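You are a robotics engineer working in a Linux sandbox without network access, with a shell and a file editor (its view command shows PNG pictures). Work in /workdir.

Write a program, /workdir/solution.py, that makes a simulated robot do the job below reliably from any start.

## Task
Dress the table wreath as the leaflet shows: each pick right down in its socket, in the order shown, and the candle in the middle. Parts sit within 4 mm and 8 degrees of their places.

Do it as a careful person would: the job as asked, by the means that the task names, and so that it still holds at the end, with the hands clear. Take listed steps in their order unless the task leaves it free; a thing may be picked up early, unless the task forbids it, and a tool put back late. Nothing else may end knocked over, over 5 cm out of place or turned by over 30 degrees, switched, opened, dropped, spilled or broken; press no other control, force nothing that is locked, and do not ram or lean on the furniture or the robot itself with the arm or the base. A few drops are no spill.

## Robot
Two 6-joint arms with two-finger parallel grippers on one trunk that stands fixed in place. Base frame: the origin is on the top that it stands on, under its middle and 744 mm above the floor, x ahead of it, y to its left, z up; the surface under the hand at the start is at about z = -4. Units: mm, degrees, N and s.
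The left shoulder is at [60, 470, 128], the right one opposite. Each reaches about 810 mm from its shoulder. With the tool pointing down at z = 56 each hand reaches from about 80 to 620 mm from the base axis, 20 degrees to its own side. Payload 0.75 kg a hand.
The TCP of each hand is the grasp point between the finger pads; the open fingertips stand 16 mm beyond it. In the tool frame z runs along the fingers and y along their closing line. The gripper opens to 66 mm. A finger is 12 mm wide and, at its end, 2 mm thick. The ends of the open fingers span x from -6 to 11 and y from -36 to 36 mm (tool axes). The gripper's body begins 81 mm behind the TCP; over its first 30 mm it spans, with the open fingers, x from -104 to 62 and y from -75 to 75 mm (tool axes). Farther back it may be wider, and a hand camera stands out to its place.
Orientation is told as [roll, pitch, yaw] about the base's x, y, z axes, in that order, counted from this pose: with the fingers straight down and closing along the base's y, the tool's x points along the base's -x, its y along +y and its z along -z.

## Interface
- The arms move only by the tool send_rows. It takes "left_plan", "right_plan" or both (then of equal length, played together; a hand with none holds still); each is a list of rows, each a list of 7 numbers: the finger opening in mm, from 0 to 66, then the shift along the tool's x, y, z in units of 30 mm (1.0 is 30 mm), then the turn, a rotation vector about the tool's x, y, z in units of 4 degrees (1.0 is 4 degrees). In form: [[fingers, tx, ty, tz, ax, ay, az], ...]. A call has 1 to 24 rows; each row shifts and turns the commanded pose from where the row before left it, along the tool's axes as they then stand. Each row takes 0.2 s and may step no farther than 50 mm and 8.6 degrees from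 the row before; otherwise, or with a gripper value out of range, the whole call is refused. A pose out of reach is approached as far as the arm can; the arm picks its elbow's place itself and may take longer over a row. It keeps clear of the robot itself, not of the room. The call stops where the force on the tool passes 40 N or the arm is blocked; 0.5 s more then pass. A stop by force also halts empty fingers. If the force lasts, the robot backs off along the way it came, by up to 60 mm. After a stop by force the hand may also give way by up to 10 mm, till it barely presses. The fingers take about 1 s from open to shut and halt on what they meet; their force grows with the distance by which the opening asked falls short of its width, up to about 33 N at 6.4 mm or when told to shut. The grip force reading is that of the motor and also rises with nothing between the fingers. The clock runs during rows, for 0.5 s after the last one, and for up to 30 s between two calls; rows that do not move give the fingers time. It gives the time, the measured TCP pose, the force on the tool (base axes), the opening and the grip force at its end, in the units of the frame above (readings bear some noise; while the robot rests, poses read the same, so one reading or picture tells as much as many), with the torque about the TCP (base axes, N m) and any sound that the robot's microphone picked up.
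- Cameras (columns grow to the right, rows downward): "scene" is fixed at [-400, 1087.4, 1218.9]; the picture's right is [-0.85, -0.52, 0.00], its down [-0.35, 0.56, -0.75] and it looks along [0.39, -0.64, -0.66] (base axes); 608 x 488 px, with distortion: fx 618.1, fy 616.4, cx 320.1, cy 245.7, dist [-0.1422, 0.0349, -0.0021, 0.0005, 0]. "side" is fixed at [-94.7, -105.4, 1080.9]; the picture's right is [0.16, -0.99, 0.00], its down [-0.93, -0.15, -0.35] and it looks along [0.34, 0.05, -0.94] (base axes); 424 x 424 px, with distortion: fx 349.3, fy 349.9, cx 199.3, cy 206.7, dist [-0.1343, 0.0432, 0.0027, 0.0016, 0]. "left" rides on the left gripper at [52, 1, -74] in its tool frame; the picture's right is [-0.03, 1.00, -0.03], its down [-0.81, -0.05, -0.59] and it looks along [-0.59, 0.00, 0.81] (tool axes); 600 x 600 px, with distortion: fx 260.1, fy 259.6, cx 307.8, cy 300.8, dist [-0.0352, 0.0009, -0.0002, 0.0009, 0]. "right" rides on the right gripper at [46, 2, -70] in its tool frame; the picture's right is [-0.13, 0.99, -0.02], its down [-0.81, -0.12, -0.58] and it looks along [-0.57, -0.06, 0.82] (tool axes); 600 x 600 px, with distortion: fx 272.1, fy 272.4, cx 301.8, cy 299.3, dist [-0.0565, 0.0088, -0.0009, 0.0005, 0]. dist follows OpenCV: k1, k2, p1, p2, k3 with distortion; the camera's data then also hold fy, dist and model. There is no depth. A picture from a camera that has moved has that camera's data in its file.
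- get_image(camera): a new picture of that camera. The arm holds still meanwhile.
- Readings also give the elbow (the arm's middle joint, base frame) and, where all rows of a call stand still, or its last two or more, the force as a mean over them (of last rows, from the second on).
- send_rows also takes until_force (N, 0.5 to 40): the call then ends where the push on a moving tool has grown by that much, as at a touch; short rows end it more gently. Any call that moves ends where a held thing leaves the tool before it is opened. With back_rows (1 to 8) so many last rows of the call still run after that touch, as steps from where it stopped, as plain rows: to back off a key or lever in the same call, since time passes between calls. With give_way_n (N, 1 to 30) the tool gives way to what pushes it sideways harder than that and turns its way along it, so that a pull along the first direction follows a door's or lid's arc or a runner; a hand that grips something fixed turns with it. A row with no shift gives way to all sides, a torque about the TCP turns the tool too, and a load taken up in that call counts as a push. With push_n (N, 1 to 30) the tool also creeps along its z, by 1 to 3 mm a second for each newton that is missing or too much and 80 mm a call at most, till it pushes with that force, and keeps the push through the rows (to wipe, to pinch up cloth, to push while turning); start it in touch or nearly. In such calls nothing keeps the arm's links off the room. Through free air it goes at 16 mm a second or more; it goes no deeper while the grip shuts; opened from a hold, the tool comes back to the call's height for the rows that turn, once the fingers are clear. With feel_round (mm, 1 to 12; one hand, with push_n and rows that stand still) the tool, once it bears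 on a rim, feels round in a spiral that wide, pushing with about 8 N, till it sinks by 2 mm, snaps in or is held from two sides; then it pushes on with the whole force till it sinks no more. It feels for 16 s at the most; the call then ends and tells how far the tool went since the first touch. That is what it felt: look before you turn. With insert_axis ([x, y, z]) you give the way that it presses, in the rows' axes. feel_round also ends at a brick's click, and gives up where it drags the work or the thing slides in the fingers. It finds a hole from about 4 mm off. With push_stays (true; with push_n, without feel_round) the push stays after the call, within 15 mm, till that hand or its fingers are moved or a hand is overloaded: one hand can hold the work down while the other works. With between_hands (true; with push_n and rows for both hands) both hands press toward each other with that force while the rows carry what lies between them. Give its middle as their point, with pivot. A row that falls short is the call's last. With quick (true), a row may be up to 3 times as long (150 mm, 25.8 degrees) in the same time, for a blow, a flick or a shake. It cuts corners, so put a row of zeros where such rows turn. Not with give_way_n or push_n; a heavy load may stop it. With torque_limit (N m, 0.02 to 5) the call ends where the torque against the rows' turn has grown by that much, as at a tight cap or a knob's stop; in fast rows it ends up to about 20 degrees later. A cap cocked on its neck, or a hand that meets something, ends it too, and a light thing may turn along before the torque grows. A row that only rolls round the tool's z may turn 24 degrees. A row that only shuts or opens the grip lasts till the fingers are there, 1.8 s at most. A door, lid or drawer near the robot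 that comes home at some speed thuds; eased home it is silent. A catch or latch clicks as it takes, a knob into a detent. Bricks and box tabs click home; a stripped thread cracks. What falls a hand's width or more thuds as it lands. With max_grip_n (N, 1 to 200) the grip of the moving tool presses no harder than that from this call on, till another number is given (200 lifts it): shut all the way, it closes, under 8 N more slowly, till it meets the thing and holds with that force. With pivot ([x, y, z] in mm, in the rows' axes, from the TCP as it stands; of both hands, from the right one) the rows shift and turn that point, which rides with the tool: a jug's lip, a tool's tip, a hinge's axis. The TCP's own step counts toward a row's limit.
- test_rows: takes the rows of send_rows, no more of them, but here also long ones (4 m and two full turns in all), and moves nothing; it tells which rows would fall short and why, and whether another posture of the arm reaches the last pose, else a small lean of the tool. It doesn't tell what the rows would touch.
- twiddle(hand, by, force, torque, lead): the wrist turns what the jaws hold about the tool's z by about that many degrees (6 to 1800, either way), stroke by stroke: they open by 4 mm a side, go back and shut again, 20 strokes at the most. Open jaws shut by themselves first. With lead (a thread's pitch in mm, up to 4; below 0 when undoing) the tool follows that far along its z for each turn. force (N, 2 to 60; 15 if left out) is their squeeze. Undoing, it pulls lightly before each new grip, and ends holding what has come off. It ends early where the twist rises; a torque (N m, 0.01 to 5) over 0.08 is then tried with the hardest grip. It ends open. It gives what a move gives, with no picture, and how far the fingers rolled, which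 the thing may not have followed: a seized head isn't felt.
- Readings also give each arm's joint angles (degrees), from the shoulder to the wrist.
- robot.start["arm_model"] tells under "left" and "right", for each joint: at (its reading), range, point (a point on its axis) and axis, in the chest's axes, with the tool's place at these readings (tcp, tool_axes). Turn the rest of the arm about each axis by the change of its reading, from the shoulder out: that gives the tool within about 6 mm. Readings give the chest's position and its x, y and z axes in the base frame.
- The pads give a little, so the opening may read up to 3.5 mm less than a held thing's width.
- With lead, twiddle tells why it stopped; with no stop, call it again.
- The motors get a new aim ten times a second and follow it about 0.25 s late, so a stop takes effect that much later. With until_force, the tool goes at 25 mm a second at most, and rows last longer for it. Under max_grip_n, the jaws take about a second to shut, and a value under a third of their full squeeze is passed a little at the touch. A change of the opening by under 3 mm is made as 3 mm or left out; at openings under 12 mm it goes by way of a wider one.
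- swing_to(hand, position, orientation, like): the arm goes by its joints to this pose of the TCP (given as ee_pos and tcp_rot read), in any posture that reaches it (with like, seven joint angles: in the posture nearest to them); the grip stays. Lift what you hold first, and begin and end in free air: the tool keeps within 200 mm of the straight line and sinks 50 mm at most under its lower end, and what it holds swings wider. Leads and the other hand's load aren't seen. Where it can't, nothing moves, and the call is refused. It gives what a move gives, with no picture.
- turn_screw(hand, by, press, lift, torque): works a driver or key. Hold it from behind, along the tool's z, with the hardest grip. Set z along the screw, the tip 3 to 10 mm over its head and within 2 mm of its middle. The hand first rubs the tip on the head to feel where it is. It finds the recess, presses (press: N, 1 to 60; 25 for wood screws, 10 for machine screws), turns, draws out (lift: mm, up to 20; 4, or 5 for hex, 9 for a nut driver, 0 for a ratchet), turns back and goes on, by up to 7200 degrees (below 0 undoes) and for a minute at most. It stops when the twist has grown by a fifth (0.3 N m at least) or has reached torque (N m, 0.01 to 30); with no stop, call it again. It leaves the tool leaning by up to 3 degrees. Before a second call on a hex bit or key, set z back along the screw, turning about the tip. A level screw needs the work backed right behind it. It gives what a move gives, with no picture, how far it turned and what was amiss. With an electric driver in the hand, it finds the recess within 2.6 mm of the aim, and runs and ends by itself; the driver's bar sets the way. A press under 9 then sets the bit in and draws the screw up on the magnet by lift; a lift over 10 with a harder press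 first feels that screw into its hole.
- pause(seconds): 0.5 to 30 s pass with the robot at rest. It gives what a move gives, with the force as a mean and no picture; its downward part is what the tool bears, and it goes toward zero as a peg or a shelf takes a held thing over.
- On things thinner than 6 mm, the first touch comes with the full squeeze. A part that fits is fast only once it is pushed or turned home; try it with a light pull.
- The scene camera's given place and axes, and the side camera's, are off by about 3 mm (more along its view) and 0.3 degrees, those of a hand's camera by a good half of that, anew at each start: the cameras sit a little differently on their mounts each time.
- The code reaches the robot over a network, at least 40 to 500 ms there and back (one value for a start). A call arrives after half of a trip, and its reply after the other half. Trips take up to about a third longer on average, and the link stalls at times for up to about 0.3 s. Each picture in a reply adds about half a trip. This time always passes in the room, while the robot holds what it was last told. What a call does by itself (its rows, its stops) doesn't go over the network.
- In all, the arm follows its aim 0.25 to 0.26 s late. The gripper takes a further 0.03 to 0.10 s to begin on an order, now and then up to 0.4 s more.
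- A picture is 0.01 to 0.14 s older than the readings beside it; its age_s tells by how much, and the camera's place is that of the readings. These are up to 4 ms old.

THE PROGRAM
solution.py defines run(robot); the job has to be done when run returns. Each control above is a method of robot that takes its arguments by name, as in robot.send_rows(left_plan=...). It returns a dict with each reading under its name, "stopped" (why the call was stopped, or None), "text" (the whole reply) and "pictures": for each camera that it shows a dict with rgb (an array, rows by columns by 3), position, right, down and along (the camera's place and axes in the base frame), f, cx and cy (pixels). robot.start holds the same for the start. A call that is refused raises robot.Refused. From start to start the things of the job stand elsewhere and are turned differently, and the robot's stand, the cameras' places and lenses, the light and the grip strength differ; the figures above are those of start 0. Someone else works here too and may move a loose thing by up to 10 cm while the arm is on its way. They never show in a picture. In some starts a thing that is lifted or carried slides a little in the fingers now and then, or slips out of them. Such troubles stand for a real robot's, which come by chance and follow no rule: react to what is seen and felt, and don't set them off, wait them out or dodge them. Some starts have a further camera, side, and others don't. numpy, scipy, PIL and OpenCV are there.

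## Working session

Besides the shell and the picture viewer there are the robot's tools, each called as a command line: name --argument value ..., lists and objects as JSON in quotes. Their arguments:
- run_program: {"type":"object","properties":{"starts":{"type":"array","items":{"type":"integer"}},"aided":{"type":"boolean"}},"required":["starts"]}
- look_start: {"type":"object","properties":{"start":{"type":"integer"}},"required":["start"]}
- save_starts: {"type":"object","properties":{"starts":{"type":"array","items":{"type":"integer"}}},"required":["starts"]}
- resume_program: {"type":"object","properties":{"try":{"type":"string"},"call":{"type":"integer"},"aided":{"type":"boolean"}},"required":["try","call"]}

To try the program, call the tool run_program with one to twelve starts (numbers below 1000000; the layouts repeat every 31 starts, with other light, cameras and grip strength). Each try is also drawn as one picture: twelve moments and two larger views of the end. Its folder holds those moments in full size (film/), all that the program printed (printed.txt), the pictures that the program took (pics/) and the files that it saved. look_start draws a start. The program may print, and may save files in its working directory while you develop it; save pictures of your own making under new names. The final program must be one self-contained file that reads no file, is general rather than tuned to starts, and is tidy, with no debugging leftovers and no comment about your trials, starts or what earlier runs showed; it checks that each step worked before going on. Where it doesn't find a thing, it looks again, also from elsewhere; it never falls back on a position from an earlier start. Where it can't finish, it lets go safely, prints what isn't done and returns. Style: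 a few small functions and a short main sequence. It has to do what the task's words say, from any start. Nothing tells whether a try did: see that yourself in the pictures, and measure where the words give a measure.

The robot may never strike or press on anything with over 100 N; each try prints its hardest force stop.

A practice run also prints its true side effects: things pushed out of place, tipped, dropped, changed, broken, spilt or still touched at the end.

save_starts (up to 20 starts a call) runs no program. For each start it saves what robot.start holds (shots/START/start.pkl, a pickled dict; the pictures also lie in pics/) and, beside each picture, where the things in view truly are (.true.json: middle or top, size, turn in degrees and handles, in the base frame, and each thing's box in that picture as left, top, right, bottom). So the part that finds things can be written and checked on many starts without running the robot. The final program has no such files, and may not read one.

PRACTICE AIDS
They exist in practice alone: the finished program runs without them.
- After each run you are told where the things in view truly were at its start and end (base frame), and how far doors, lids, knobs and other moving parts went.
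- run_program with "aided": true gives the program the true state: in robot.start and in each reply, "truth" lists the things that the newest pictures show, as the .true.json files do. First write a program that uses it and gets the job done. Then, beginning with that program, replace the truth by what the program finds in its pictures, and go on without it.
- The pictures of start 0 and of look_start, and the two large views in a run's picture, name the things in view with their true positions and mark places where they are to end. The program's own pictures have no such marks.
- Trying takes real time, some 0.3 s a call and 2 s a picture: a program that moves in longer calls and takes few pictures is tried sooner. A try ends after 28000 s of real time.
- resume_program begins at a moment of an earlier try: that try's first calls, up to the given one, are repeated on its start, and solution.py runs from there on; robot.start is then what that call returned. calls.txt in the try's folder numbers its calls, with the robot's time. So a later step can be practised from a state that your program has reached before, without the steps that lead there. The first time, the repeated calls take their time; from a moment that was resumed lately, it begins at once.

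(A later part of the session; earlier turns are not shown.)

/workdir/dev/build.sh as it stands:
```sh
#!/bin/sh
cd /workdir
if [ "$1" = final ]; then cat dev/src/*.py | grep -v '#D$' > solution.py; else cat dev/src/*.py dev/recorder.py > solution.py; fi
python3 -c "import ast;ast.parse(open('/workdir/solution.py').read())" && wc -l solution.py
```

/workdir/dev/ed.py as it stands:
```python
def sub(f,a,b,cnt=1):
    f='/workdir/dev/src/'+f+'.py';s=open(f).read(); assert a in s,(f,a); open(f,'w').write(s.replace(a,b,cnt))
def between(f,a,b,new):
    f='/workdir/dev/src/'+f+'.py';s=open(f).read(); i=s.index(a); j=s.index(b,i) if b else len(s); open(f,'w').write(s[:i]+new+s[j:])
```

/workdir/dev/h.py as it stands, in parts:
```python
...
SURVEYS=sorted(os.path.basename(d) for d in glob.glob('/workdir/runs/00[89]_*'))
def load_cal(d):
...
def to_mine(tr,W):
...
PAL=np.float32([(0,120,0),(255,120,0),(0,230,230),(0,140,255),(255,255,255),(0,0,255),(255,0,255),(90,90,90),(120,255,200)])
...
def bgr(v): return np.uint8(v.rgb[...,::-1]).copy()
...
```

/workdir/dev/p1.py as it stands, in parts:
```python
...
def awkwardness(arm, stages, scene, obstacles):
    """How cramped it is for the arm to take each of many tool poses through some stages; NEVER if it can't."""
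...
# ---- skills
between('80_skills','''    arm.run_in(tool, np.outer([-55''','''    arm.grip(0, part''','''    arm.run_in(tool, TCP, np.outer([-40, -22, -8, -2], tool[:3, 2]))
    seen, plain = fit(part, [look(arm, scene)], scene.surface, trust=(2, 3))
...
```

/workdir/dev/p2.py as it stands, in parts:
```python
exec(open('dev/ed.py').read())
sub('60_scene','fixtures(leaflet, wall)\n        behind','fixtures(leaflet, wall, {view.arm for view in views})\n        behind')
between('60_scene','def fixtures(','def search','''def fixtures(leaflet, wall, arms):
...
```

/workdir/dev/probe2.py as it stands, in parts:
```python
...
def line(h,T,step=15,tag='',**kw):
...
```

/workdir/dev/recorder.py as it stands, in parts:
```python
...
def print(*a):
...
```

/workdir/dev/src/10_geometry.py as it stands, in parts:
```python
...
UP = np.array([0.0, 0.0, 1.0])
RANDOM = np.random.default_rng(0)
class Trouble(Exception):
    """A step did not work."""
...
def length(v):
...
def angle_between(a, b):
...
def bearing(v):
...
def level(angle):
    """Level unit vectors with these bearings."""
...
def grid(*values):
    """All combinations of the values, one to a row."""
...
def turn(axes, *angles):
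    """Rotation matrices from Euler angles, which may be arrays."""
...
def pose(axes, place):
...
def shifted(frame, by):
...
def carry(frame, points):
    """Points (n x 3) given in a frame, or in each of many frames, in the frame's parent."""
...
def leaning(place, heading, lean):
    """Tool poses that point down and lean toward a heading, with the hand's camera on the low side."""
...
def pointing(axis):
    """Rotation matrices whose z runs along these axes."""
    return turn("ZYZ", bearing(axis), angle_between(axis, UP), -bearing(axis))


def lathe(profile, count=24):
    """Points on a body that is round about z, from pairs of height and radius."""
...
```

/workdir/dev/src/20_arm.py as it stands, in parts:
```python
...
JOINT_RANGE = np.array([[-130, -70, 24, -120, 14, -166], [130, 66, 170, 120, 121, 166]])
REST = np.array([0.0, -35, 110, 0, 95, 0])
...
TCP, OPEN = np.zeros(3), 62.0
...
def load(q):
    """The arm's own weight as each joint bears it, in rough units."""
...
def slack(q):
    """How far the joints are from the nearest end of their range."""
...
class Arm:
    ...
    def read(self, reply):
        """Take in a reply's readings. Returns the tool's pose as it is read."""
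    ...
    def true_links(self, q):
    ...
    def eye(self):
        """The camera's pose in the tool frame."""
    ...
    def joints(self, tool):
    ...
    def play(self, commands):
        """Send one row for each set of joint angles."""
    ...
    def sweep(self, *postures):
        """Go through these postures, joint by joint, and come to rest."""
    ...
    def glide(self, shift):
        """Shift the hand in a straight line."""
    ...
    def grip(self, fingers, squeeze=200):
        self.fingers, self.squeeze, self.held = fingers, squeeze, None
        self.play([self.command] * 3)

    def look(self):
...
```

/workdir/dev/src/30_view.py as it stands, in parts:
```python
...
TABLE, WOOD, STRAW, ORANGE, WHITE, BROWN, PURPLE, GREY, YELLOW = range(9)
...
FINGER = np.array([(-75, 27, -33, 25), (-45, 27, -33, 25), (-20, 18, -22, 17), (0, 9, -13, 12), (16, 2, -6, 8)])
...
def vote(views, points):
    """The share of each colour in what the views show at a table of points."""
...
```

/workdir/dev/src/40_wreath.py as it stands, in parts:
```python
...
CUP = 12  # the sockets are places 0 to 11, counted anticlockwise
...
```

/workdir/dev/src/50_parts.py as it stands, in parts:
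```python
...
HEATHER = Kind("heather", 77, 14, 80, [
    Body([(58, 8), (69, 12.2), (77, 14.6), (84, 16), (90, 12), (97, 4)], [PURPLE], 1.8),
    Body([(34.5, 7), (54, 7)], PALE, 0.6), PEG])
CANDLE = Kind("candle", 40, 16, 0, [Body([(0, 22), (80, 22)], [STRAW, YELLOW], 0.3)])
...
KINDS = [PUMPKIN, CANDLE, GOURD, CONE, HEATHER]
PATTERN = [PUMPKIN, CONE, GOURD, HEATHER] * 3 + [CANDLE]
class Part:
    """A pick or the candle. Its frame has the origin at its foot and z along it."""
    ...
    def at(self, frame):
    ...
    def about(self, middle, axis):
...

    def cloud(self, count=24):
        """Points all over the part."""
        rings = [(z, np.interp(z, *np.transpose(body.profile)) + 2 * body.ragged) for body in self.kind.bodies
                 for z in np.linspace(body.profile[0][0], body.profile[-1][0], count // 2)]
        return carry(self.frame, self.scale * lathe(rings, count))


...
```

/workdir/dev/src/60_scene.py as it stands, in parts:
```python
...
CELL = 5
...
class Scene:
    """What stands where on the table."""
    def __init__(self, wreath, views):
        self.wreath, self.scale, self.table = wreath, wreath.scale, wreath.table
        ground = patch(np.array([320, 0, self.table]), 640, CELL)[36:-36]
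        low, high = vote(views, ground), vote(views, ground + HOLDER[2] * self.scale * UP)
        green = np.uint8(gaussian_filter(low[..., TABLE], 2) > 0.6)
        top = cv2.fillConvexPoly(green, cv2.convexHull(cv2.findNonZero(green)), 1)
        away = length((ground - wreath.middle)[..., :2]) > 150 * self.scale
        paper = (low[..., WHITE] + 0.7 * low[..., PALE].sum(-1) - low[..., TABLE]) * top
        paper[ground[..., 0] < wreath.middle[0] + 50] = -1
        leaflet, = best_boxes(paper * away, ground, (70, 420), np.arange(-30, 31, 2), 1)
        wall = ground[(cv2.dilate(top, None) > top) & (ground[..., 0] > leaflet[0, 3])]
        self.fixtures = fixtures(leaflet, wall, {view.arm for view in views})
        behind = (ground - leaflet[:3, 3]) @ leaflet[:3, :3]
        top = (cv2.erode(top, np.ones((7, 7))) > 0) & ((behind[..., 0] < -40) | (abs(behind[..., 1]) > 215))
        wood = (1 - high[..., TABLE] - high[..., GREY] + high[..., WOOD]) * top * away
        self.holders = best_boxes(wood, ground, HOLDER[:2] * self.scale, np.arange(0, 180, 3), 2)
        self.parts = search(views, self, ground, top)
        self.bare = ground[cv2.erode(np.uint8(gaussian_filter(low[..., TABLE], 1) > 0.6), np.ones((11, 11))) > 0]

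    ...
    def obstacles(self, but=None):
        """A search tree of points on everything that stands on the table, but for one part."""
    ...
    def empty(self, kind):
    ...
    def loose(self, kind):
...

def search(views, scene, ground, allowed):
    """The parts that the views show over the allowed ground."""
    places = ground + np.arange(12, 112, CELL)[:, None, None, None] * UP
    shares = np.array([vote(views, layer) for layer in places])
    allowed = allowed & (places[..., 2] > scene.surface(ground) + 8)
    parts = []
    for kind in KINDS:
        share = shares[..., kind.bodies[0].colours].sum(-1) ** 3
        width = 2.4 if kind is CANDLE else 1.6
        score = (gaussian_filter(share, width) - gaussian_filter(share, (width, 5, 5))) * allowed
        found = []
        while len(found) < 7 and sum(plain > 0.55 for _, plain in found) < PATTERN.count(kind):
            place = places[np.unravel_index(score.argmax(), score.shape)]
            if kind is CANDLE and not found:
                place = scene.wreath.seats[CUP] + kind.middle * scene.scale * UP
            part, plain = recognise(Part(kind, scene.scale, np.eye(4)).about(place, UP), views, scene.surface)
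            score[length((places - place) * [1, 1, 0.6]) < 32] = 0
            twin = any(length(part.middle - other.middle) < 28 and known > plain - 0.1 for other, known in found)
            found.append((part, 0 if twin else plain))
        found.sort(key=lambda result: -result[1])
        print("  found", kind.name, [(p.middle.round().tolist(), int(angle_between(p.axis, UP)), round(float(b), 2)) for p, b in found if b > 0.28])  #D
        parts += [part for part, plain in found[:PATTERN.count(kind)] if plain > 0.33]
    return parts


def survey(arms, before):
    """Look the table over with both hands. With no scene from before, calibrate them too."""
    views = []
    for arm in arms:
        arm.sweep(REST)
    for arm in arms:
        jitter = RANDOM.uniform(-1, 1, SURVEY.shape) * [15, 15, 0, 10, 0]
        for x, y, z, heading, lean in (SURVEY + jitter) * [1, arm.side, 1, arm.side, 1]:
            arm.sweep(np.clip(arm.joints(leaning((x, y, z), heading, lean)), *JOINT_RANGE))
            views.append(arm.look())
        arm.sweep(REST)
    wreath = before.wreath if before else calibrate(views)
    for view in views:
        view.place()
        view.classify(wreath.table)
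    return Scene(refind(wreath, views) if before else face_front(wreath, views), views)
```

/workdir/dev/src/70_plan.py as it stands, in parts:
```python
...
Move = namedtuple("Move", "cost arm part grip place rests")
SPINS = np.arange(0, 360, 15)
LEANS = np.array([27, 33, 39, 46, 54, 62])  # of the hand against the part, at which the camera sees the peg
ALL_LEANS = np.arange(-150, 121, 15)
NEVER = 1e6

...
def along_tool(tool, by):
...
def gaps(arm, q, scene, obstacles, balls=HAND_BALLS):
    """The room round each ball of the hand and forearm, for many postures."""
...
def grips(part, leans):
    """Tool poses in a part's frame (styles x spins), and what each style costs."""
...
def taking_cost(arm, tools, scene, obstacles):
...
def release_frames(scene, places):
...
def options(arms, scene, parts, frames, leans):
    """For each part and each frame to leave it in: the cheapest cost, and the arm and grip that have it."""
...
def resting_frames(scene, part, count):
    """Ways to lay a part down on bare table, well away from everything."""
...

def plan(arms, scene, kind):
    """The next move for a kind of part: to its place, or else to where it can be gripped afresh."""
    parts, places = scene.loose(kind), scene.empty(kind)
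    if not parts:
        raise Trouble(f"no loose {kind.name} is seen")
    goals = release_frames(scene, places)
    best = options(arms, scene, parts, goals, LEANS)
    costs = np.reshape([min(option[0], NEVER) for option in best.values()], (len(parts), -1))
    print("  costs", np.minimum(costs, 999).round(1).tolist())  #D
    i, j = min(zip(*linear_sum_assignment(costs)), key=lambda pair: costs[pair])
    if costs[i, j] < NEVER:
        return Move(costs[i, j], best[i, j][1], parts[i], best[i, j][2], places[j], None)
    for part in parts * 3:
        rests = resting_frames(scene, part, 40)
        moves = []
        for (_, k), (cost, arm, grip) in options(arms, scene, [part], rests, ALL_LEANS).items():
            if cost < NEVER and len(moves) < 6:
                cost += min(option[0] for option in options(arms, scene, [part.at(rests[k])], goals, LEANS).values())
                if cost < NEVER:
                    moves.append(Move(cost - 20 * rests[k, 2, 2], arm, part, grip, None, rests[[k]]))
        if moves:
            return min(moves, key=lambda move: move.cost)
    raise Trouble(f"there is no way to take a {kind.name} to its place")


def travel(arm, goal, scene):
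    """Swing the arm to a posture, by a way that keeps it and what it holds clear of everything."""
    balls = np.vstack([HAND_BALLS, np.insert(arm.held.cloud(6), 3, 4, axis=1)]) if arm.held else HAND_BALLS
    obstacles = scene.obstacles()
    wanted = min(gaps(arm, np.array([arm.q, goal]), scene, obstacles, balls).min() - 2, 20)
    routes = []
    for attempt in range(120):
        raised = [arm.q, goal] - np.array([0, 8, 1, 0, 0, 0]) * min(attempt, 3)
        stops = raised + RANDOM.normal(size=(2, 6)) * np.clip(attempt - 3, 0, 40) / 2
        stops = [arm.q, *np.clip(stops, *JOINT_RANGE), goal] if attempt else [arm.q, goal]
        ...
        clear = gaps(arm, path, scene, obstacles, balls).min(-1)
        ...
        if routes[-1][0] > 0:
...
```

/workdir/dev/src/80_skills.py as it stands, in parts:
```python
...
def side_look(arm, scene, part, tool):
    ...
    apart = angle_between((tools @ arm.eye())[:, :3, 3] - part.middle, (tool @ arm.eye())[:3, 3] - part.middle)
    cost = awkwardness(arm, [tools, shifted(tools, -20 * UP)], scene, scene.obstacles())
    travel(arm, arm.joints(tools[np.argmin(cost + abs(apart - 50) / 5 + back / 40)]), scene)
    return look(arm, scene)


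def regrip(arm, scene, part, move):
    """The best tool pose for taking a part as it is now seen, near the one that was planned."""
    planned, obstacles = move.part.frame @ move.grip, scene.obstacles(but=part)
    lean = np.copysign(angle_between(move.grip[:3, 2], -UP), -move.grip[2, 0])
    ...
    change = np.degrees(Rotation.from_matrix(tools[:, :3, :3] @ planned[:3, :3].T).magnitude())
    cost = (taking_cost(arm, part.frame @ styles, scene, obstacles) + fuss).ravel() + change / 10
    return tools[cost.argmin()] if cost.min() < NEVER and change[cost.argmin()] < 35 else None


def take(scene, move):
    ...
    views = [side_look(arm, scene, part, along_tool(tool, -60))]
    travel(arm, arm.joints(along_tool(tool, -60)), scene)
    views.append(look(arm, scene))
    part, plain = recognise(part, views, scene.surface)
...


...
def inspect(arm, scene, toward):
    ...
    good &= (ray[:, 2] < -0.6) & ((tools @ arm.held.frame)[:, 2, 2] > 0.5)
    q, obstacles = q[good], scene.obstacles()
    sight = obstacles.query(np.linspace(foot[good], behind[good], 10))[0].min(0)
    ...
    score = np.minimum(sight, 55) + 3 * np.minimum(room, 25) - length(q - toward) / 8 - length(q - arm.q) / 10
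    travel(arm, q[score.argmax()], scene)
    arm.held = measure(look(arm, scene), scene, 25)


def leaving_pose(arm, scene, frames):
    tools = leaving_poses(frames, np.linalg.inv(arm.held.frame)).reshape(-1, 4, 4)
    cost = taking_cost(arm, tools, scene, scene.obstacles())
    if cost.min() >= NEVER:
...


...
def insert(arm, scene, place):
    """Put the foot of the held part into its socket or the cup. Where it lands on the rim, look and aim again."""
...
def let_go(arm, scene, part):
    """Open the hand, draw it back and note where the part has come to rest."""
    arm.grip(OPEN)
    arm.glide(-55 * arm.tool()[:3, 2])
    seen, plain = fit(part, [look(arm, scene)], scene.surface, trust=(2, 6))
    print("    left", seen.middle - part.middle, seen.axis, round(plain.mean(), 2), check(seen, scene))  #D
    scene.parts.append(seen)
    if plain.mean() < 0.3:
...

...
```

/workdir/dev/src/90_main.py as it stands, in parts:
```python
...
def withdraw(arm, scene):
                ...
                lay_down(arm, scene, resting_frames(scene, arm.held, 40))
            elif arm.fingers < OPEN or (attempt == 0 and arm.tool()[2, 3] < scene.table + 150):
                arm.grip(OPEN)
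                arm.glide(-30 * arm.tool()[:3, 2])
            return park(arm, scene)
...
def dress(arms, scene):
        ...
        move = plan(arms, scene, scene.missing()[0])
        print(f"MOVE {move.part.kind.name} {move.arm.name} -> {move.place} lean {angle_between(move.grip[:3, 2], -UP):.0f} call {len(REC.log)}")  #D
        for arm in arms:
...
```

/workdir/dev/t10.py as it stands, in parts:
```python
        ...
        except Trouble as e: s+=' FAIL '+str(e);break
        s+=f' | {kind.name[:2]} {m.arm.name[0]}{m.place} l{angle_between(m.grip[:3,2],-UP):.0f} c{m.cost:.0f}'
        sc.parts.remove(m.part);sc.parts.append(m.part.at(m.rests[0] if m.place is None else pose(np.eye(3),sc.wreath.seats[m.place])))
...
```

```bash
cd /workdir; cat > dev/t13.py <<'E'
exec(open('/workdir/dev/h.py').read())
d='008_start3'
arms,views,tr,W=load_cal(d)
sc=pickle.load(open(f'runs/{d}/scene.pkl','rb'))
for p in sc.parts: p.kind=[k for k in KINDS if k.name==p.kind.name][0]
for t in tr:
    if t['centre'][1]>100 or 'leaf' in t['name']: print(t)
p=min(sc.parts,key=lambda p:length(p.middle-[582,258,15]));print(p.middle,p.axis,sc.table,sc.holders)
sc.parts=[q for q in sc.parts if q.kind in (HEATHER,) or q is p]
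ob=sc.obstacles(but=p);arm=arms[0]
st,fu=grips(p,ALL_LEANS);T=p.frame@st
c=taking_cost(arm,T,sc,ob);print((c<NEVER).sum(), [(ALL_LEANS[i//2],SPINS[j],c[i,j].round()) for i,j in np.argwhere(c<NEVER)])
q=arm.joints(T.reshape(-1,4,4));ok=slack(q)>0;g=gaps(arm,q[ok],sc,ob);print(ok.sum(),np.sort(g.min(1))[-20:])
im=np.full((700,700,3),255,np.uint8)
for x in ob.data[np.argsort(ob.data[:,2])]:
    cv2.circle(im,(int(600-x[1]),int(850-x[0])),1,(int(min(max(x[2],0)*2,255)),0,int(255-min(max(x[2],0)*2,255))),-1)
cv2.circle(im,(int(600-p.middle[1]),int(850-p.middle[0])),19,(0,150,0),1);cv2.line(im,(int(600-p.middle[1]),int(850-p.middle[0])),(int(600-p.foot[1]),int(850-p.foot[0])),(0,150,0),2)
v=min(views,key=lambda v:length(v.eye-p.middle))
cv2.imwrite('dev/a.png',np.hstack([im,cv2.resize(bgr(v),(700,700))]))
E
python3 dev/t13.py
```

```text
{'name': 'gourd pick', 'centre': [387.0, 284.0, 37.0], 'size': [42.0, 42.0, 67.0], 'yaw': 42.0, 'tilt': 0, 'foot_top_z': [3.0, 71.0]}
{'name': 'pine cone pick', 'centre': [366.0, 209.0, 44.0], 'size': [40.0, 40.0, 81.0], 'yaw': 64.0, 'tilt': 0, 'foot_top_z': [3.0, 84.0]}
{'name': 'gourd pick', 'centre': [279.0, 415.0, 33.0], 'size': [42.0, 42.0, 67.0], 'yaw': -109.0, 'tilt': 0, 'foot_top_z': [-1.0, 67.0]}
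{'name': 'heather pick', 'centre': [386.0, 158.0, 24.0], 'size': [39.0, 39.0, 93.0], 'yaw': -168.0, 'tilt': 99, 'foot_top_z': [-7.0, 55.0]}
{'name': 'pine cone pick', 'centre': [582.0, 258.0, 15.0], 'size': [40.0, 40.0, 81.0], 'yaw': -91.0, 'tilt': 76, 'foot_top_z': [-18.0, 49.0]}
{'name': 'gourd pick', 'centre': [295.0, 228.0, 37.0], 'size': [42.0, 42.0, 67.0], 'yaw': -18.0, 'tilt': 0, 'foot_top_z': [3.0, 71.0]}
{'name': 'pick holder', 'centre': [377.0, 246.0, 13.0], 'size': [133.0, 201.0, 26.0], 'yaw': -106.0, 'tilt': 0, 'foot_top_z': [-1.0, 26.0]}
{'name': 'leaflet', 'centre': [598.0, -23.0, 131.0], 'size': [415.0, 190.0, 262.0], 'yaw': -102.0, 'tilt': 0, 'foot_top_z': [-1.0, 262.0]}
[568.07 251.28  17.51] [-0.97 -0.04  0.24] -1.3665026880952595 [array([[   1.  ,    0.  ,    0.  ,  310.  ],
       [   0.  ,    1.  ,    0.  , -275.  ],
       [   0.  ,    0.  ,    1.  ,   -1.37],
       [   0.  ,    0.  ,    0.  ,    1.  ]]), array([[ -0.97,  -0.26,   0.  , 375.  ],
       [  0.26,  -0.97,   0.  , 240.  ],
       [  0.  ,   0.  ,   1.  ,  -1.37],
       [  0.  ,   0.  ,   0.  ,   1.  ]])]
0 []
228 [-7.59 -7.55 -7.53 -7.29 -7.27 -6.89 -6.41 -6.38 -6.24 -6.04 -6.03 -5.3  -5.11 -4.12 -4.12 -4.11 -3.83 -3.77 -3.35 -3.34]
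```

View /workdir/dev/a.png

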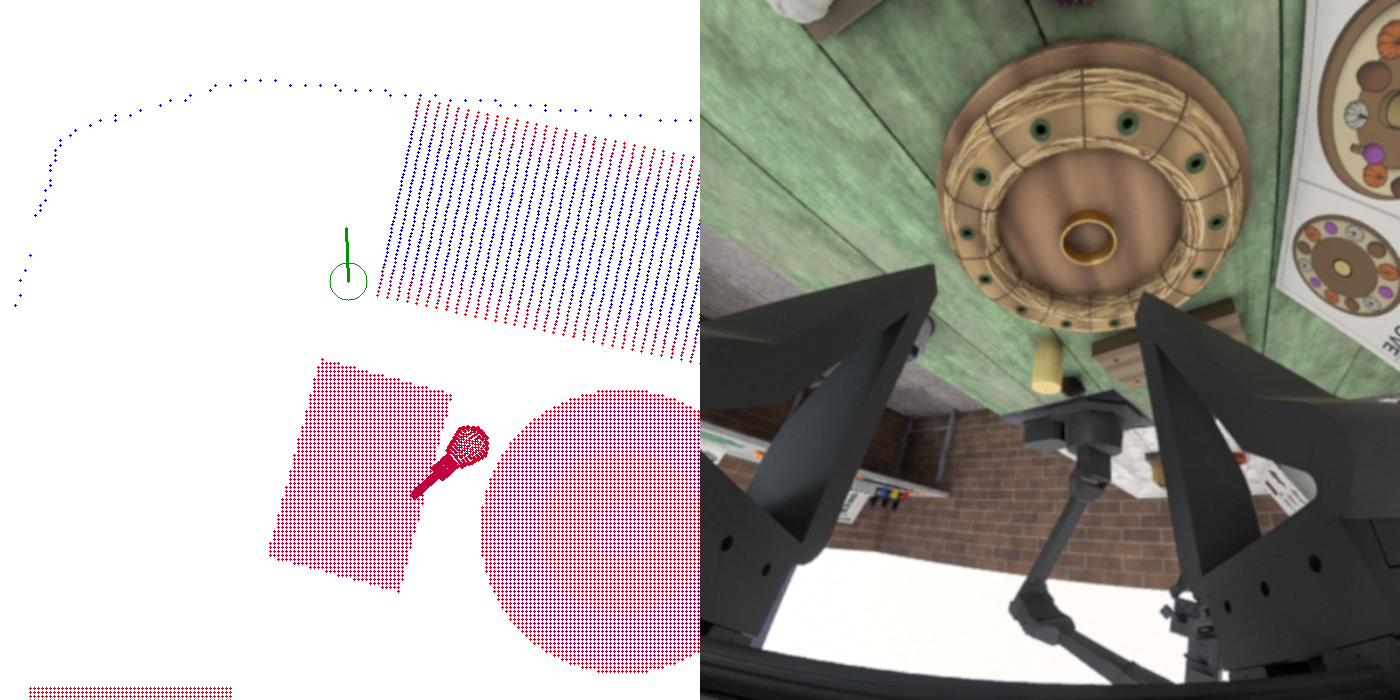

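```bash
cd /workdir; cat > dev/t14.py <<'E'
exec(open('/workdir/dev/h.py').read())
import builtins
search=lambda *a:[]
_f=fixtures
def fixtures(l,w,a):
    global LF;LF=l;return _f(l,w,a)
ims=[]
for d in SURVEYS:
    arms,views,tr,W=load_cal(d)
    sc=Scene(W,views);M=to_mine(tr,W)
    t=[t for t in tr if 'leaf' in t['name']][0]
    c=carry(M,np.array([t['centre']]))[0]
    print(d,t['size'],round(W.scale,3),'centre in mine',(c-LF[:3,3])@LF[:3,:3],'yaw',round((t['yaw']+90+bearing(M[:3,0])-bearing(LF[:3,0])+90)%180-90,1))
    face=grid(np.arange(-20,300,2),np.arange(-260,261,2),[0]).reshape(160,-1,3)
    face=carry(LF,np.stack([-30+face[...,0]*95/262,face[...,1],face[...,0]],-1))
    ims.append(np.uint8(vote(views,face)@PAL)[::-1,::-1])
cv2.imwrite('dev/a.png',np.vstack([np.hstack(ims[i:i+4]) for i in (0,4,8)]))
E
python3 dev/t14.py
```

```text
008_start0 [399.0, 183.0, 252.0] 0.983 centre in mine [ 54.07   0.49 126.15] yaw -0.5
008_start1 [431.0, 197.0, 272.0] 0.964 centre in mine [ 62.96 -10.82 136.18] yaw -0.7
008_start2 [402.0, 184.0, 254.0] 1.001 centre in mine [ 57.33   8.19 127.05] yaw 1.6
008_start3 [415.0, 190.0, 262.0] 0.977 centre in mine [ 57.65  -4.06 131.87] yaw -0.6
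009_start12 [435.0, 200.0, 275.0] 1.08 centre in mine [ 61.48   3.96 137.98] yaw 0.1
009_start15 [444.0, 204.0, 280.0] 1.064 centre in mine [ 68.55 -13.41 140.22] yaw 2.5
009_start20 [434.0, 199.0, 274.0] 1.074 centre in mine [ 63.64  -5.17 136.68] yaw 0.2
009_start23 [448.0, 206.0, 283.0] 0.947 centre in mine [ 66.98  19.11 141.37] yaw -1.0
009_start27 [445.0, 204.0, 281.0] 1.047 centre in mine [ 64.01 -12.62 141.35] yaw 0.0
009_start5 [448.0, 205.0, 283.0] 1.039 centre in mine [ 65.05  15.94 141.96] yaw -1.0
009_start7 [389.0, 178.0, 246.0] 0.974 centre in mine [ 52.71   1.91 122.71] yaw -0.5
009_start8 [453.0, 208.0, 286.0] 1.046 centre in mine [ 66.8  -21.44 143.31] yaw -0.3
```

View /workdir/dev/a.png

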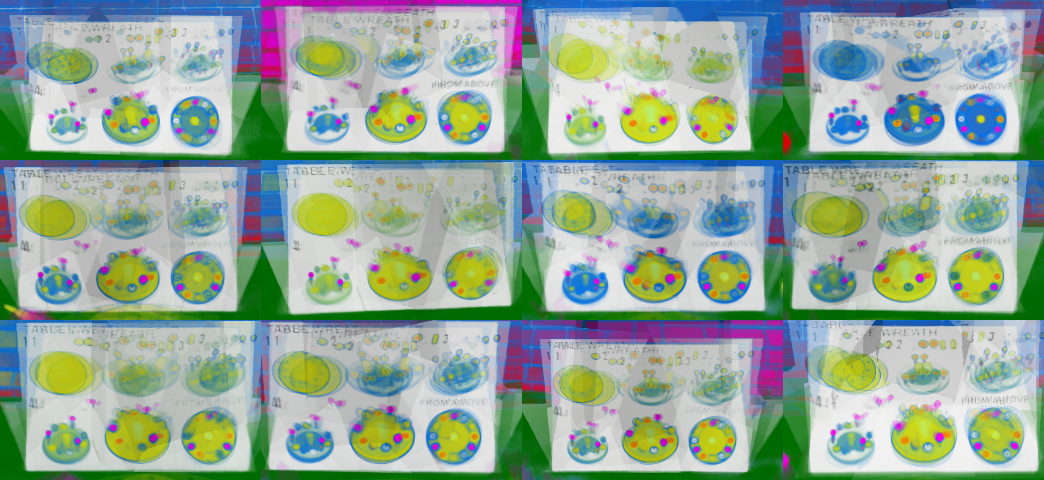

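```bash
cd /workdir; cat > dev/p3.py <<'E'
exec(open('dev/ed.py').read())
sub('60_scene','''        self.fixtures = fixtures(leaflet, wall, {view.arm for view in views})
        behind = (ground - leaflet[:3, 3]) @ leaflet[:3, :3]
        top = (cv2.erode(top, np.ones((7, 7))) > 0) & ((behind[..., 0] < -40) | (abs(behind[..., 1]) > 215))
''','''        tent = leaflet_points(leaflet, views)
        self.fixtures = np.vstack([tent, robot_points({view.arm for view in views})]
                                  + [wall[::3] + z * UP for z in range(0, 600, 20)])
        top = (cv2.erode(top, np.ones((7, 7))) > 0) & (cKDTree(tent[:, :2]).query(ground[..., :2])[0] > CELL)
''')
between('60_scene','def fixtures(','def search','''def leaflet_points(frame, views):
    """Points on the leaflet, a paper tent whose front foot runs along the near side of a box's frame."""
    across = np.arange(-260, 261, 2)
    beyond = across[vote(views, carry(frame, grid([-32], across, [15]))[None])[0, :, TABLE] > 0.6]
    right, left = beyond[beyond < -160].max(initial=-260), beyond[beyond > 160].min(initial=260)
    half = 0.235 * (left - right)
    tent = grid(np.linspace(-half, half, 81), np.linspace(right - 4, left + 4, 50), [0])
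    return carry(frame, tent + [half - 39, 0, 0] + 2.8 * (half - abs(tent[:, :1])) * UP)


def robot_points(arms):
    """Points on the robot's mast and the arms' bases."""
    mast = lathe([(z, np.interp(z, [35, 40, 95, 110], [54, 40, 40, 34])) for z in range(0, 700, 10)])
    base = np.vstack([lathe([(z, 66) for z in range(10, 170, 10)]),
                      grid(np.arange(-190, 103, 4), np.arange(-100, 101, 4), [10])])
    return np.vstack([mast] + [base + arm.shoulder * [1, 1, 0] for arm in arms])


''')
between('70_plan','def plan(','def travel','''def detours(arms, scene, part, goals):
    """Some moves that lay a part down so that a fresh grip takes it to one of its goals."""
    rests, moves = resting_frames(scene, part, 40), []
    for (_, k), (cost, arm, grip) in sorted(options(arms, scene, [part], rests, ALL_LEANS).items(),
                                            key=lambda item: item[1][0]):
        if cost < NEVER and len(moves) < 6:
            onward = min(option[0] for option in options(arms, scene, [part.at(rests[k])], goals, LEANS).values())
            if onward < EASY:
                moves.append(Move(EASY + cost + onward - 20 * rests[k, 2, 2], arm, part, grip, None, rests[[k]]))
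    return moves


def plan(arms, scene, kind):
    """The next move for a kind of part: to its place, or else to where it can be gripped afresh."""
    parts, places = scene.loose(kind), scene.empty(kind)
    if not parts:
        raise Trouble(f"no loose {kind.name} is seen")
    goals = release_frames(scene, places)
    best = options(arms, scene, parts, goals, LEANS)
    costs = np.reshape([option[0] for option in best.values()], (len(parts), -1))
    print("  costs", np.minimum(costs, 999).round(1).tolist())  #D
    i, j = min(zip(*linear_sum_assignment(costs)), key=lambda pair: costs[pair])
    moves = [Move(costs[i, j], best[i, j][1], parts[i], best[i, j][2], places[j], None)]
    for tries, part in enumerate(parts * 4):
        if min(move.cost for move in moves) > EASY * (1 + tries):
            moves += detours(arms, scene, part, goals)
    move = min(moves, key=lambda move: move.cost)
    if move.cost >= NEVER:
        raise Trouble(f"there is no way to take a {kind.name} to its place")
    return move


''')
sub('70_plan','NEVER = 1e6','EASY, NEVER = 50, 1e6  # costs')
sub('90_main','lean {angle_between(move.grip[:3, 2], -UP):.0f}','lean {angle_between(move.grip[:3, 2], -UP):.0f} cost {move.cost:.0f}')
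E
python3 dev/p3.py && dev/build.sh && rm -f runs/00[89]*/scene.pkl && (python3 dev/t10.py 009_start5 009_start8 009_start12 009_start15 009_start23 > dev/o1.txt 2>&1 & python3 dev/t10.py 008_start1 008_start3 008_start0 009_start27 > dev/o2.txt 2>&1; wait; cat dev/o1.txt dev/o2.txt | sed 's/ | .. [lr][0-9]* l[23][0-9] c[0-9]\b//g')
```

```text
1203 solution.py
009_start5 yaw -0 refind [ 0.  -1.   0.  -0.1  0. ] n13 | pi rNone l120 c71 | pi r1 l54 c6 t11
009_start8 yaw 1 refind [ 0. -1.  0.  0.  0.] n13 | he lNone l105 c65 t9
009_start12 yaw -1 refind [-3. -1.  0. -0.  0.] n13 | pi r1 l46 c7 FAIL there is no way to take a heather to its place t10
009_start15 yaw 1 refind [0.  5.  0.  0.2 0. ] n13 | pi lNone l90 c65 | pi r5 l46 c8 | he r3 l54 c8 | he l7 l62 c8 t9
009_start23 yaw 1 refind [ 0. -1.  0. -0.  0.] n13 | pi r5 l46 c5 t11
008_start1 yaw -1 refind [ 0.  -1.   0.  -0.1  0. ] n13 | he lNone l150 c91 | he l3 l62 c8 t9
008_start3 yaw -1 refind [0.  2.  0.  0.1 0. ] n13 | pi l9 l54 c10 | pi rNone l105 c64 | pi r1 l46 c4 FAIL there is no way to take a heather to its place t11
008_start0 yaw 1 refind [ 0. -1.  0.  0.  0.] n13 | go r6 l33 c19 | pi rNone l105 c67 | pi lNone l75 c58 t13
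009_start27 yaw -1 refind [ 0.  -4.   0.  -0.2  0. ] n13 | pu rNone l105 c59 | he rNone l45 c68 | he lNone l105 c69 | he l3 l46 c6 t13
```

```bash
cd /workdir; cat > dev/t13.py <<'E'
exec(open('/workdir/dev/h.py').read())
ims=[]
for d,at in (('008_start3',[386,158,24]),('009_start12',[548,179,12])):
  arms,views,tr,W=load_cal(d)
  sc=pickle.load(open(f'runs/{d}/scene.pkl','rb'))
  for p in sc.parts: p.kind=[k for k in KINDS if k.name==p.kind.name][0]
  p=min(sc.parts,key=lambda p:length(p.middle-at));print(p.middle,p.axis,sc.table)
  sc.parts=[q for q in sc.parts if q.kind in (HEATHER,)]+[Part(PATTERN[k],sc.scale,pose(np.eye(3),sc.wreath.seats[k])) for k in range(13) if PATTERN[k] is not HEATHER]
  ob=sc.obstacles(but=p);arm=arms[0]
  st,fu=grips(p,ALL_LEANS)
  for name,S in (('plain',st),('side+',shifted(st,8*st[...,:3,1])),('side-',shifted(st,-8*st[...,:3,1])),('wrap',shifted(st,-32*UP)),('back',along_tool(st,-4))):
    T=p.frame@S
    c=taking_cost(arm,T,sc,ob);print(name,(c<NEVER).sum(), sorted([(int(c[i,j]),int(ALL_LEANS[i//2]),int(SPINS[j])) for i,j in np.argwhere(c<NEVER)])[:6])
  im=np.full((600,600,3),255,np.uint8)
  for x in ob.data[np.argsort(ob.data[:,2])]:
    cv2.circle(im,(int(500-x[1]),int(750-x[0])),1,(int(min(max(x[2],0)*2,255)),0,int(255-min(max(x[2],0)*2,255))),-1)
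  cv2.circle(im,(int(500-p.middle[1]),int(750-p.middle[0])),16,(0,150,0),1);cv2.line(im,(int(500-p.middle[1]),int(750-p.middle[0])),(int(500-p.foot[1]),int(750-p.foot[0])),(0,150,0),2)
  ims.append(im)
cv2.imwrite('dev/a.png',np.hstack(ims))
E
python3 dev/t13.py
```

```text
[403.74 131.72  19.73] [ 0.66 -0.73 -0.16] -1.3665026880952595
plain 0 []
side+ 0 []
side- 0 []
wrap 2 [(8, 120, 330), (9, -135, 150)]
back 0 []
[531.71 149.39  17.76] [-0.55 -0.82  0.17] -1.3172093778359368
plain 0 []
side+ 0 []
side- 0 []
wrap 0 []
back 1 [(5, -60, 60)]
```

View /workdir/dev/a.png

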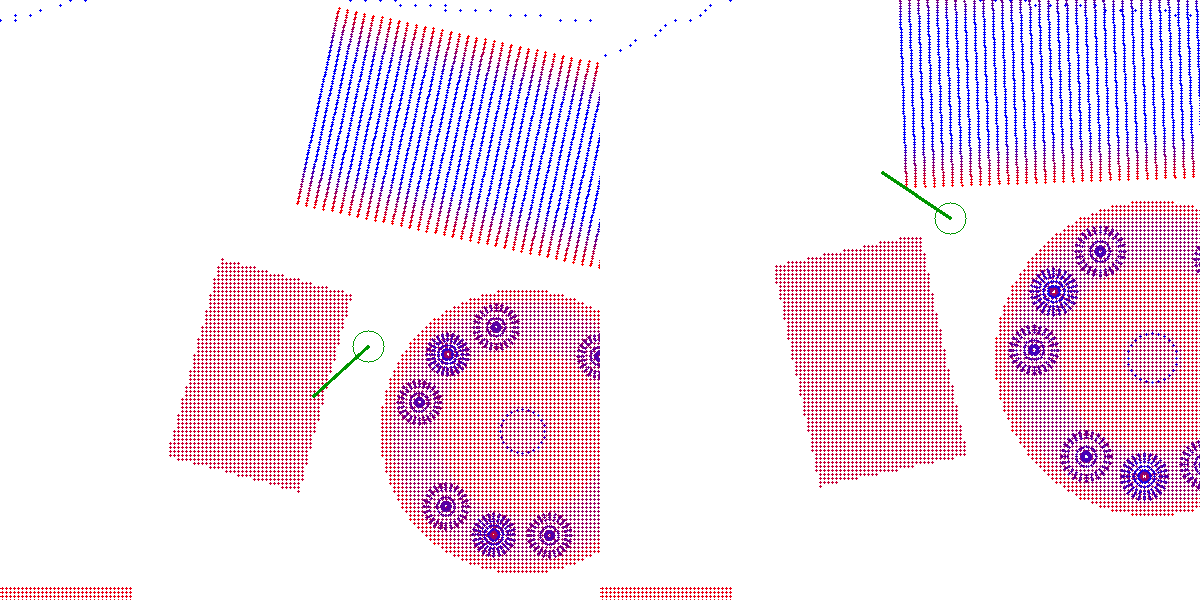

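```bash
cd /workdir; grep -h -e MOVE -e gripped runs/01[04]*/out.txt | awk '/MOVE/{k=$2} /gripped/{printf "%s %.0f\n",k,$2}' | sort | uniq -c | awk '{a[$2]=a[$2]" "$3"x"$1} END{for(k in a)print k,a[k]}'
cat > dev/src/70_plan.py <<'E'


# ---------------------------------------------------------------- planning

Move = namedtuple("Move", "cost arm part grip opening place rests")
SPINS = np.arange(0, 360, 15)
LEANS = np.array([27, 33, 39, 46, 54, 62])  # of the hand against the part, at which the camera sees the peg
ALL_LEANS = np.arange(-150, 121, 15)
EASY, NEVER = 50, 1e6  # costs


def hand_balls(opening):
    """Balls (x, y, z, radius) that fill the hand; the large ones include a margin."""
    balls = [(50, 0, -80, 20), (35, 0, -102, 22), (-10, 0, -118, 34), (-92, 0, -117, 37), (-62, 0, -117, 34),
             (0, 0, -160, 42), (0, 0, -205, 46)] + [(x, y, -89, 19) for x in (-19, 1) for y in range(-66, 67, 22)]
    for z in (15, 10, 3, -6, -17, -30, -46, -64):
        thick, low, high = (np.interp(z, FINGER[:, 0], column) for column in FINGER.T[1:])
        balls += [(x, side * (opening + thick) / 2, z, 0.58 * thick) for side in (1, -1)
                  for x in np.linspace(low + thick / 2, high - thick / 2, 3 if z > 0 else 2)]
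    return np.array(balls, float)


def along_tool(tool, by):
    return shifted(tool, by * tool[..., :3, 2])


class Room:
    """The room that the scene, but for one part, leaves to a hand that is opened so far."""

    def __init__(self, scene, opening=OPEN, but=None):
        self.tree, self.table, self.balls = scene.obstacles(but), scene.table, hand_balls(opening)

    def gaps(self, arm, q):
        """The room round each ball of the hand and forearm, for many postures."""
        elbow, wrist, tool = arm.true_links(q)
        centres = np.concatenate([carry(tool, self.balls[:, :3]), np.linspace(elbow, wrist, 6, axis=-2)], -2)
        nearest = self.tree.query(centres, eps=0.03, distance_upper_bound=75)[0]
        return np.minimum(nearest, centres[..., 2] - self.table) - np.r_[self.balls[:, 3], [44] * 6]

    def cost(self, arm, stages):
        """How cramped it is for the arm to take each of many tool poses through some stages; NEVER if it can't."""
        tools = np.reshape(stages, (len(stages), -1, 4, 4))
        postures = arm.joints(tools)
        spare, swing = slack(postures).min(0), np.ptp(postures, axis=0).max(-1)
        cost = np.where((spare > 1) & (swing < 45), 4 * np.exp(-abs(spare) / 7) + swing / 20, NEVER)
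        cost += 20 * np.exp(-length(postures[..., None, :] - arm.shunned).min(0) / 20).sum(-1)
        for q, tool in zip(postures, tools):
            if (fine := cost < NEVER).any():
                gaps = self.gaps(arm, q[fine])
                cost[fine] += np.where(gaps.min(-1) > 0.5, 1.5 * np.exp(-abs(gaps) / 3).sum(-1), NEVER)
                local = carry(tool[fine], self.balls[:, :3]) - arm.shoulder
                berth = (length(np.maximum(local, [-np.inf, -np.inf, 0])) - self.balls[:, 3]).min(-1)
                cost[fine] += np.exp((124 - berth) / 6)  # the robot keeps its hand well away from its shoulder
        return cost.reshape(np.shape(stages)[1:-2])

    def taking_cost(self, arm, tools):
        """The cost of coming to tool poses along the fingers and leaving them upward, or the other way round."""
        return self.cost(arm, [along_tool(tools, -back) for back in (0, 15, 35, 60)]
                         + [shifted(tools, up * UP) for up in (20, 50)])


def grips(part, leans):
    """Tool poses in a part's frame (styles x spins), and what each style costs."""
    lean, back = grid(leans, [1, 6]).T[..., None]
    height = (62 if part.kind is CANDLE else part.kind.middle) * part.scale
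    return along_tool(leaning(height * UP, SPINS, lean), -back[..., None]), abs(lean - 34) / 8 + back / 3


def leaving_poses(frames, grip):
    """Tool poses (frames x spins) that hold a part, with a grip, in each of its frames."""
    return frames[..., None, :, :] @ pose(turn("z", SPINS), [0, 0, 0]) @ grip


def release_frames(scene, places):
    return pose(np.eye(3), scene.wreath.seats[places] + np.where(np.equal(places, CUP), 3, 12)[..., None] * UP)


def resting_frames(scene, part, count):
    """Ways to lay a part down on bare table, well away from everything."""
    spots = scene.bare[(abs(scene.bare[:, :2] - [290, 0]) < [190, 450]).all(-1)]
    room = np.minimum(scene.obstacles(but=part).query(spots + 20 * UP)[0], 90)
    spots = spots[RANDOM.choice(len(spots), count, p=room ** 8 / (room ** 8).sum())]
    axes = turn("ZY", RANDOM.uniform(0, 360, count), part.kind.lying * RANDOM.choice([1, 1, 1.15, 1.3], count))[..., 2]
    parts = [part.about(spot, axis) for spot, axis in zip(spots, axes)]
    return np.array([shifted(laid.frame, (scene.table + 1 - laid.cloud()[:, 2].min()) * UP) for laid in parts])


def options(arms, scene, part, frames, leans, opening):
    """For each of the frames to leave a part in, the cheapest move that does so."""
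    best = [Move(NEVER, None, part, None, opening, None, frame[None]) for frame in frames]
    room, (styles, fuss) = Room(scene, opening, but=part), grips(part, leans)
    for arm in arms:
        for style, costs in zip(styles, room.taking_cost(arm, part.frame @ styles) + fuss + (OPEN - opening) / 4):
            if costs.min() < max(move.cost for move in best):
                grip = style[costs.argmin()]
                for k, cost in enumerate(costs.min() + room.taking_cost(arm, leaving_poses(frames, grip)).min(-1)):
                    if cost < best[k].cost:
                        best[k] = best[k]._replace(cost=cost, arm=arm, grip=grip)
    return best


def price(move):
    return move.cost


def detours(arms, scene, part, goals):
    """Some moves that lay a part down so that a fresh grip takes it to one of its goals."""
    rests, moves = resting_frames(scene, part, 40), []
    for move in sorted((move for opening in part.openings()
                        for move in options(arms, scene, part, rests, ALL_LEANS, opening)), key=price):
        if move.cost < NEVER and len(moves) < 6:
            onward = min(map(price, options(arms, scene, part.at(move.rests[0]), goals, LEANS, OPEN)))
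            if onward < EASY / 2:
                moves.append(move._replace(cost=EASY + move.cost + onward - 20 * move.rests[0, 2, 2]))
    return moves


def plan(arms, scene, kind):
    """The next move for a kind of part: to its place, or else to where it can be gripped afresh."""
    parts, places = scene.loose(kind), scene.empty(kind)
    if not parts:
        raise Trouble(f"no loose {kind.name} is seen")
    goals = release_frames(scene, places)
    table = [[min(pair, key=price) for pair in zip(*(options(arms, scene, part, goals, LEANS, opening)
                                                     for opening in part.openings()))] for part in parts]
    costs = [list(map(price, row)) for row in table]
    print("  costs", np.minimum(costs, 999).round(1).tolist())  #D
    moves = [table[i][j]._replace(place=places[j]) for i, j in zip(*linear_sum_assignment(costs))]
    for tries, part in enumerate(parts * 4):
        if min(map(price, moves)) > EASY * (1 + tries):
            moves += detours(arms, scene, part, goals)
    if min(map(price, moves)) >= NEVER:
        raise Trouble(f"there is no way to take a {kind.name} to its place")
    return min(moves, key=price)


def travel(arm, goal, scene):
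    """Swing the arm to a posture, by a way that keeps it and what it holds clear of everything."""
    room = Room(scene, arm.opening)
    if arm.held:
        room.balls = np.vstack([room.balls, np.insert(arm.held.cloud(6), 3, 4, axis=1)])
    wanted = min(room.gaps(arm, np.array([arm.q, goal])).min() - 2, 20)
    routes = []
    for attempt in range(120):
        raised = [arm.q, goal] - np.array([0, 8, 1, 0, 0, 0]) * min(attempt, 3)
        stops = raised + RANDOM.normal(size=(2, 6)) * np.clip(attempt - 3, 0, 40) / 2
        stops[:, 2] = np.minimum(stops[:, 2], 130)  # folded farther, the hand comes near the shoulder
        stops = [arm.q, *np.clip(stops, *JOINT_RANGE), goal] if attempt else [arm.q, goal]
        path = np.vstack([np.linspace(a, b, 2 + int(abs(b - a).max() / 2)) for a, b in zip(stops, stops[1:])])
        far = np.minimum(abs(path - arm.q).max(-1), abs(path - goal).max(-1))
        routes.append(((room.gaps(arm, path).min(-1) - np.minimum(wanted + far, 25)).min(), stops[1:]))
        if routes[-1][0] > 0:
            break
    spare, stops = max(routes, key=lambda route: route[0])
    if attempt > 3: print("      route", attempt, round(spare, 1), round(wanted, 1))  #D
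    if spare < -12:
        raise Trouble("the way is not clear")
    arm.sweep(*stops)
E
cat > dev/p4.py <<'E'
exec(open('dev/ed.py').read())
sub('10_geometry','''    """Rotation matrices whose z runs along these axes."""
    return turn("ZYZ", bearing(axis), angle_between(axis, UP), -bearing(axis))''','''    """Rotation matrices whose z runs along these axes, and whose y is level."""
    return turn("ZY", bearing(axis), angle_between(axis, UP))''')
sub('50_parts','''    def cloud(self''','''    def openings(self):
        """How far to open the fingers for this part: where there is room, and where there is little."""
        return OPEN, min(OPEN, 9 + 2 * self.scale * max(radius for _, radius in self.kind.bodies[0].profile))

    def cloud(self''')
sub('80_skills','awkwardness(arm, [tools, shifted(tools, -20 * UP)], scene, scene.obstacles())','Room(scene).cost(arm, [tools, shifted(tools, -20 * UP)])')
sub('80_skills','planned, obstacles = move.part.frame @ move.grip, scene.obstacles(but=part)','planned, room = move.part.frame @ move.grip, Room(scene, move.opening, but=part)')
sub('80_skills','taking_cost(arm, part.frame @ styles, scene, obstacles)','room.taking_cost(arm, part.frame @ styles)')
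sub('80_skills','cost.min() < NEVER and change','cost.min() < EASY + 2 * move.cost and change')
sub('80_skills','''    travel(arm, arm.joints(along_tool(tool, -60)), scene)
''','''    arm.grip(move.opening)
    travel(arm, arm.joints(along_tool(tool, -60)), scene)
''')
between('80_skills','''    q, obstacles = q[good]''','''    travel(arm, q[score''','''    q, room = q[good], Room(scene)
    sight = room.tree.query(np.linspace(foot[good], behind[good], 10))[0].min(0)
    score = np.minimum(sight, 55) + 3 * np.minimum(room.gaps(arm, q).min(-1), 25)
    score -= length(q - toward) / 8 + length(q - arm.q) / 10 + room.cost(arm, [tools[good]])
''')
sub('80_skills','taking_cost(arm, tools, scene, scene.obstacles())','Room(scene, arm.held.release()).taking_cost(arm, tools)')
sub('80_skills','arm.held.release()','np.mean(arm.held.openings())')
sub('80_skills','''    arm.grip(OPEN)
    arm.glide(-55''','''    arm.grip(np.mean(part.openings()))
    arm.glide(-55''')
sub('90_main','''            elif arm.fingers < OPEN or (attempt == 0 and arm.tool()[2, 3] < scene.table + 150):
                arm.grip(OPEN)
''','''            elif arm.fingers == 0 or (attempt == 0 and arm.tool()[2, 3] < scene.table + 150):
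                arm.grip(max(arm.fingers, arm.opening + 6))
''')
sub('90_main','arm.grip(max(arm.fingers, arm.opening + 6))','arm.grip(min(arm.opening + 12, OPEN) if arm.fingers == 0 else arm.fingers)')
sub('60_scene','''        arm.sweep(REST)
    for arm in arms:
        jitter''','''        arm.sweep(REST)
        arm.grip(OPEN)
    for arm in arms:
        jitter''')
sub('80_skills','''    return look(arm, scene)


def regrip''','''    arm.grip(OPEN)
    return look(arm, scene)


def regrip''')
sub('20_arm','''        self.fingers, self.squeeze, self.held = fingers, squeeze, None
        self.play([self.command] * 3)
''','''        if fingers != self.fingers:
            self.fingers, self.squeeze, self.held = fingers, squeeze, None
            self.play([self.command] * 3)
''')
E
python3 dev/p4.py && dev/build.sh && sed -i 's/ c{move.cost:.0f}/ c{m.cost:.0f}/; s/c{m.cost:.0f}/c{m.cost:.0f}{"N" if m.opening<OPEN else ""}/' dev/t10.py && (python3 dev/t10.py 009_start5 009_start8 009_start12 009_start15 009_start23 > dev/o1.txt 2>&1 & python3 dev/t10.py 008_start1 008_start3 008_start0 009_start27 > dev/o2.txt 2>&1; wait; cat dev/o1.txt dev/o2.txt | sed 's/ | .. [lr][0-9]* l[23][0-9] c[0-9]\b//g')
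```

```text
pine  36x6 37x2
pumpkin  40x2 41x8 42x7 43x1
heather  33x2 34x3
gourd  36x1 37x1 38x6 39x1
candle  43x4
1214 solution.py
009_start5 yaw -0 refind [ 0.  -1.   0.  -0.1  0. ] n13 | pi rNone l120 c67 t24
009_start8 yaw 1 refind [ 0. -1.  0.  0.  0.] n13 | he lNone l105 c67 | he l11 l46 c5 t19
009_start12 yaw -1 refind [-3. -1.  0. -0.  0.] n13 | pi r1 l46 c7 | he lNone l60 c75N | he l3 l46 c6 t23
009_start15 yaw 1 refind [0.  5.  0.  0.2 0. ] n13 | pi lNone l90 c65 | pi r5 l46 c9 | he r3 l54 c8 | he l7 l62 c8 t19
009_start23 yaw 1 refind [ 0. -1.  0. -0.  0.] n13 | pi r5 l46 c5 t20
008_start1 yaw -1 refind [ 0.  -1.   0.  -0.1  0. ] n13 | he lNone l150 c91 | he l3 l62 c6 t20
008_start3 yaw -1 refind [0.  2.  0.  0.1 0. ] n13 | pi l9 l54 c10 | pi r1 l62 c19N | he lNone l105 c79N | he l11 l54 c6 t18
008_start0 yaw 1 refind [ 0. -1.  0.  0.  0.] n13 | go r6 l33 c24N | pi rNone l90 c66N | pi lNone l75 c58 t24
009_start27 yaw -1 refind [ 0.  -4.   0.  -0.2  0. ] n13 | pu rNone l105 c55 | he r7 l46 c18N | he lNone l105 c72 | he l3 l54 c5 t20
```

```bash
cd /workdir; cat > dev/p5.py <<'E'
exec(open('dev/ed.py').read())
sub('50_parts','''        return OPEN, min(OPEN, 9 + 2 * self.scale * max(radius for _, radius in self.kind.bodies[0].profile))''','''        head = self.kind.bodies[0]
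        return OPEN, min(OPEN, 8 + 2 * self.scale * (max(radius for _, radius in head.profile) + head.ragged))''')
E
python3 dev/p5.py && dev/build.sh && python3 dev/t10.py 009_start12 008_start3 | sed 's/ | .. [lr][0-9]* l[23][0-9] c[0-9]\b//g'
```

```text
1215 solution.py
009_start12 yaw -1 refind [-3. -1.  0. -0.  0.] n13 | pi r1 l46 c7 | he lNone l60 c74N | he l3 l46 c5 t20
008_start3 yaw -1 refind [0.  2.  0.  0.1 0. ] n13 | pi l9 l46 c10N | pi rNone l105 c62 | he lNone l105 c80N | he l11 l54 c6 t24
```

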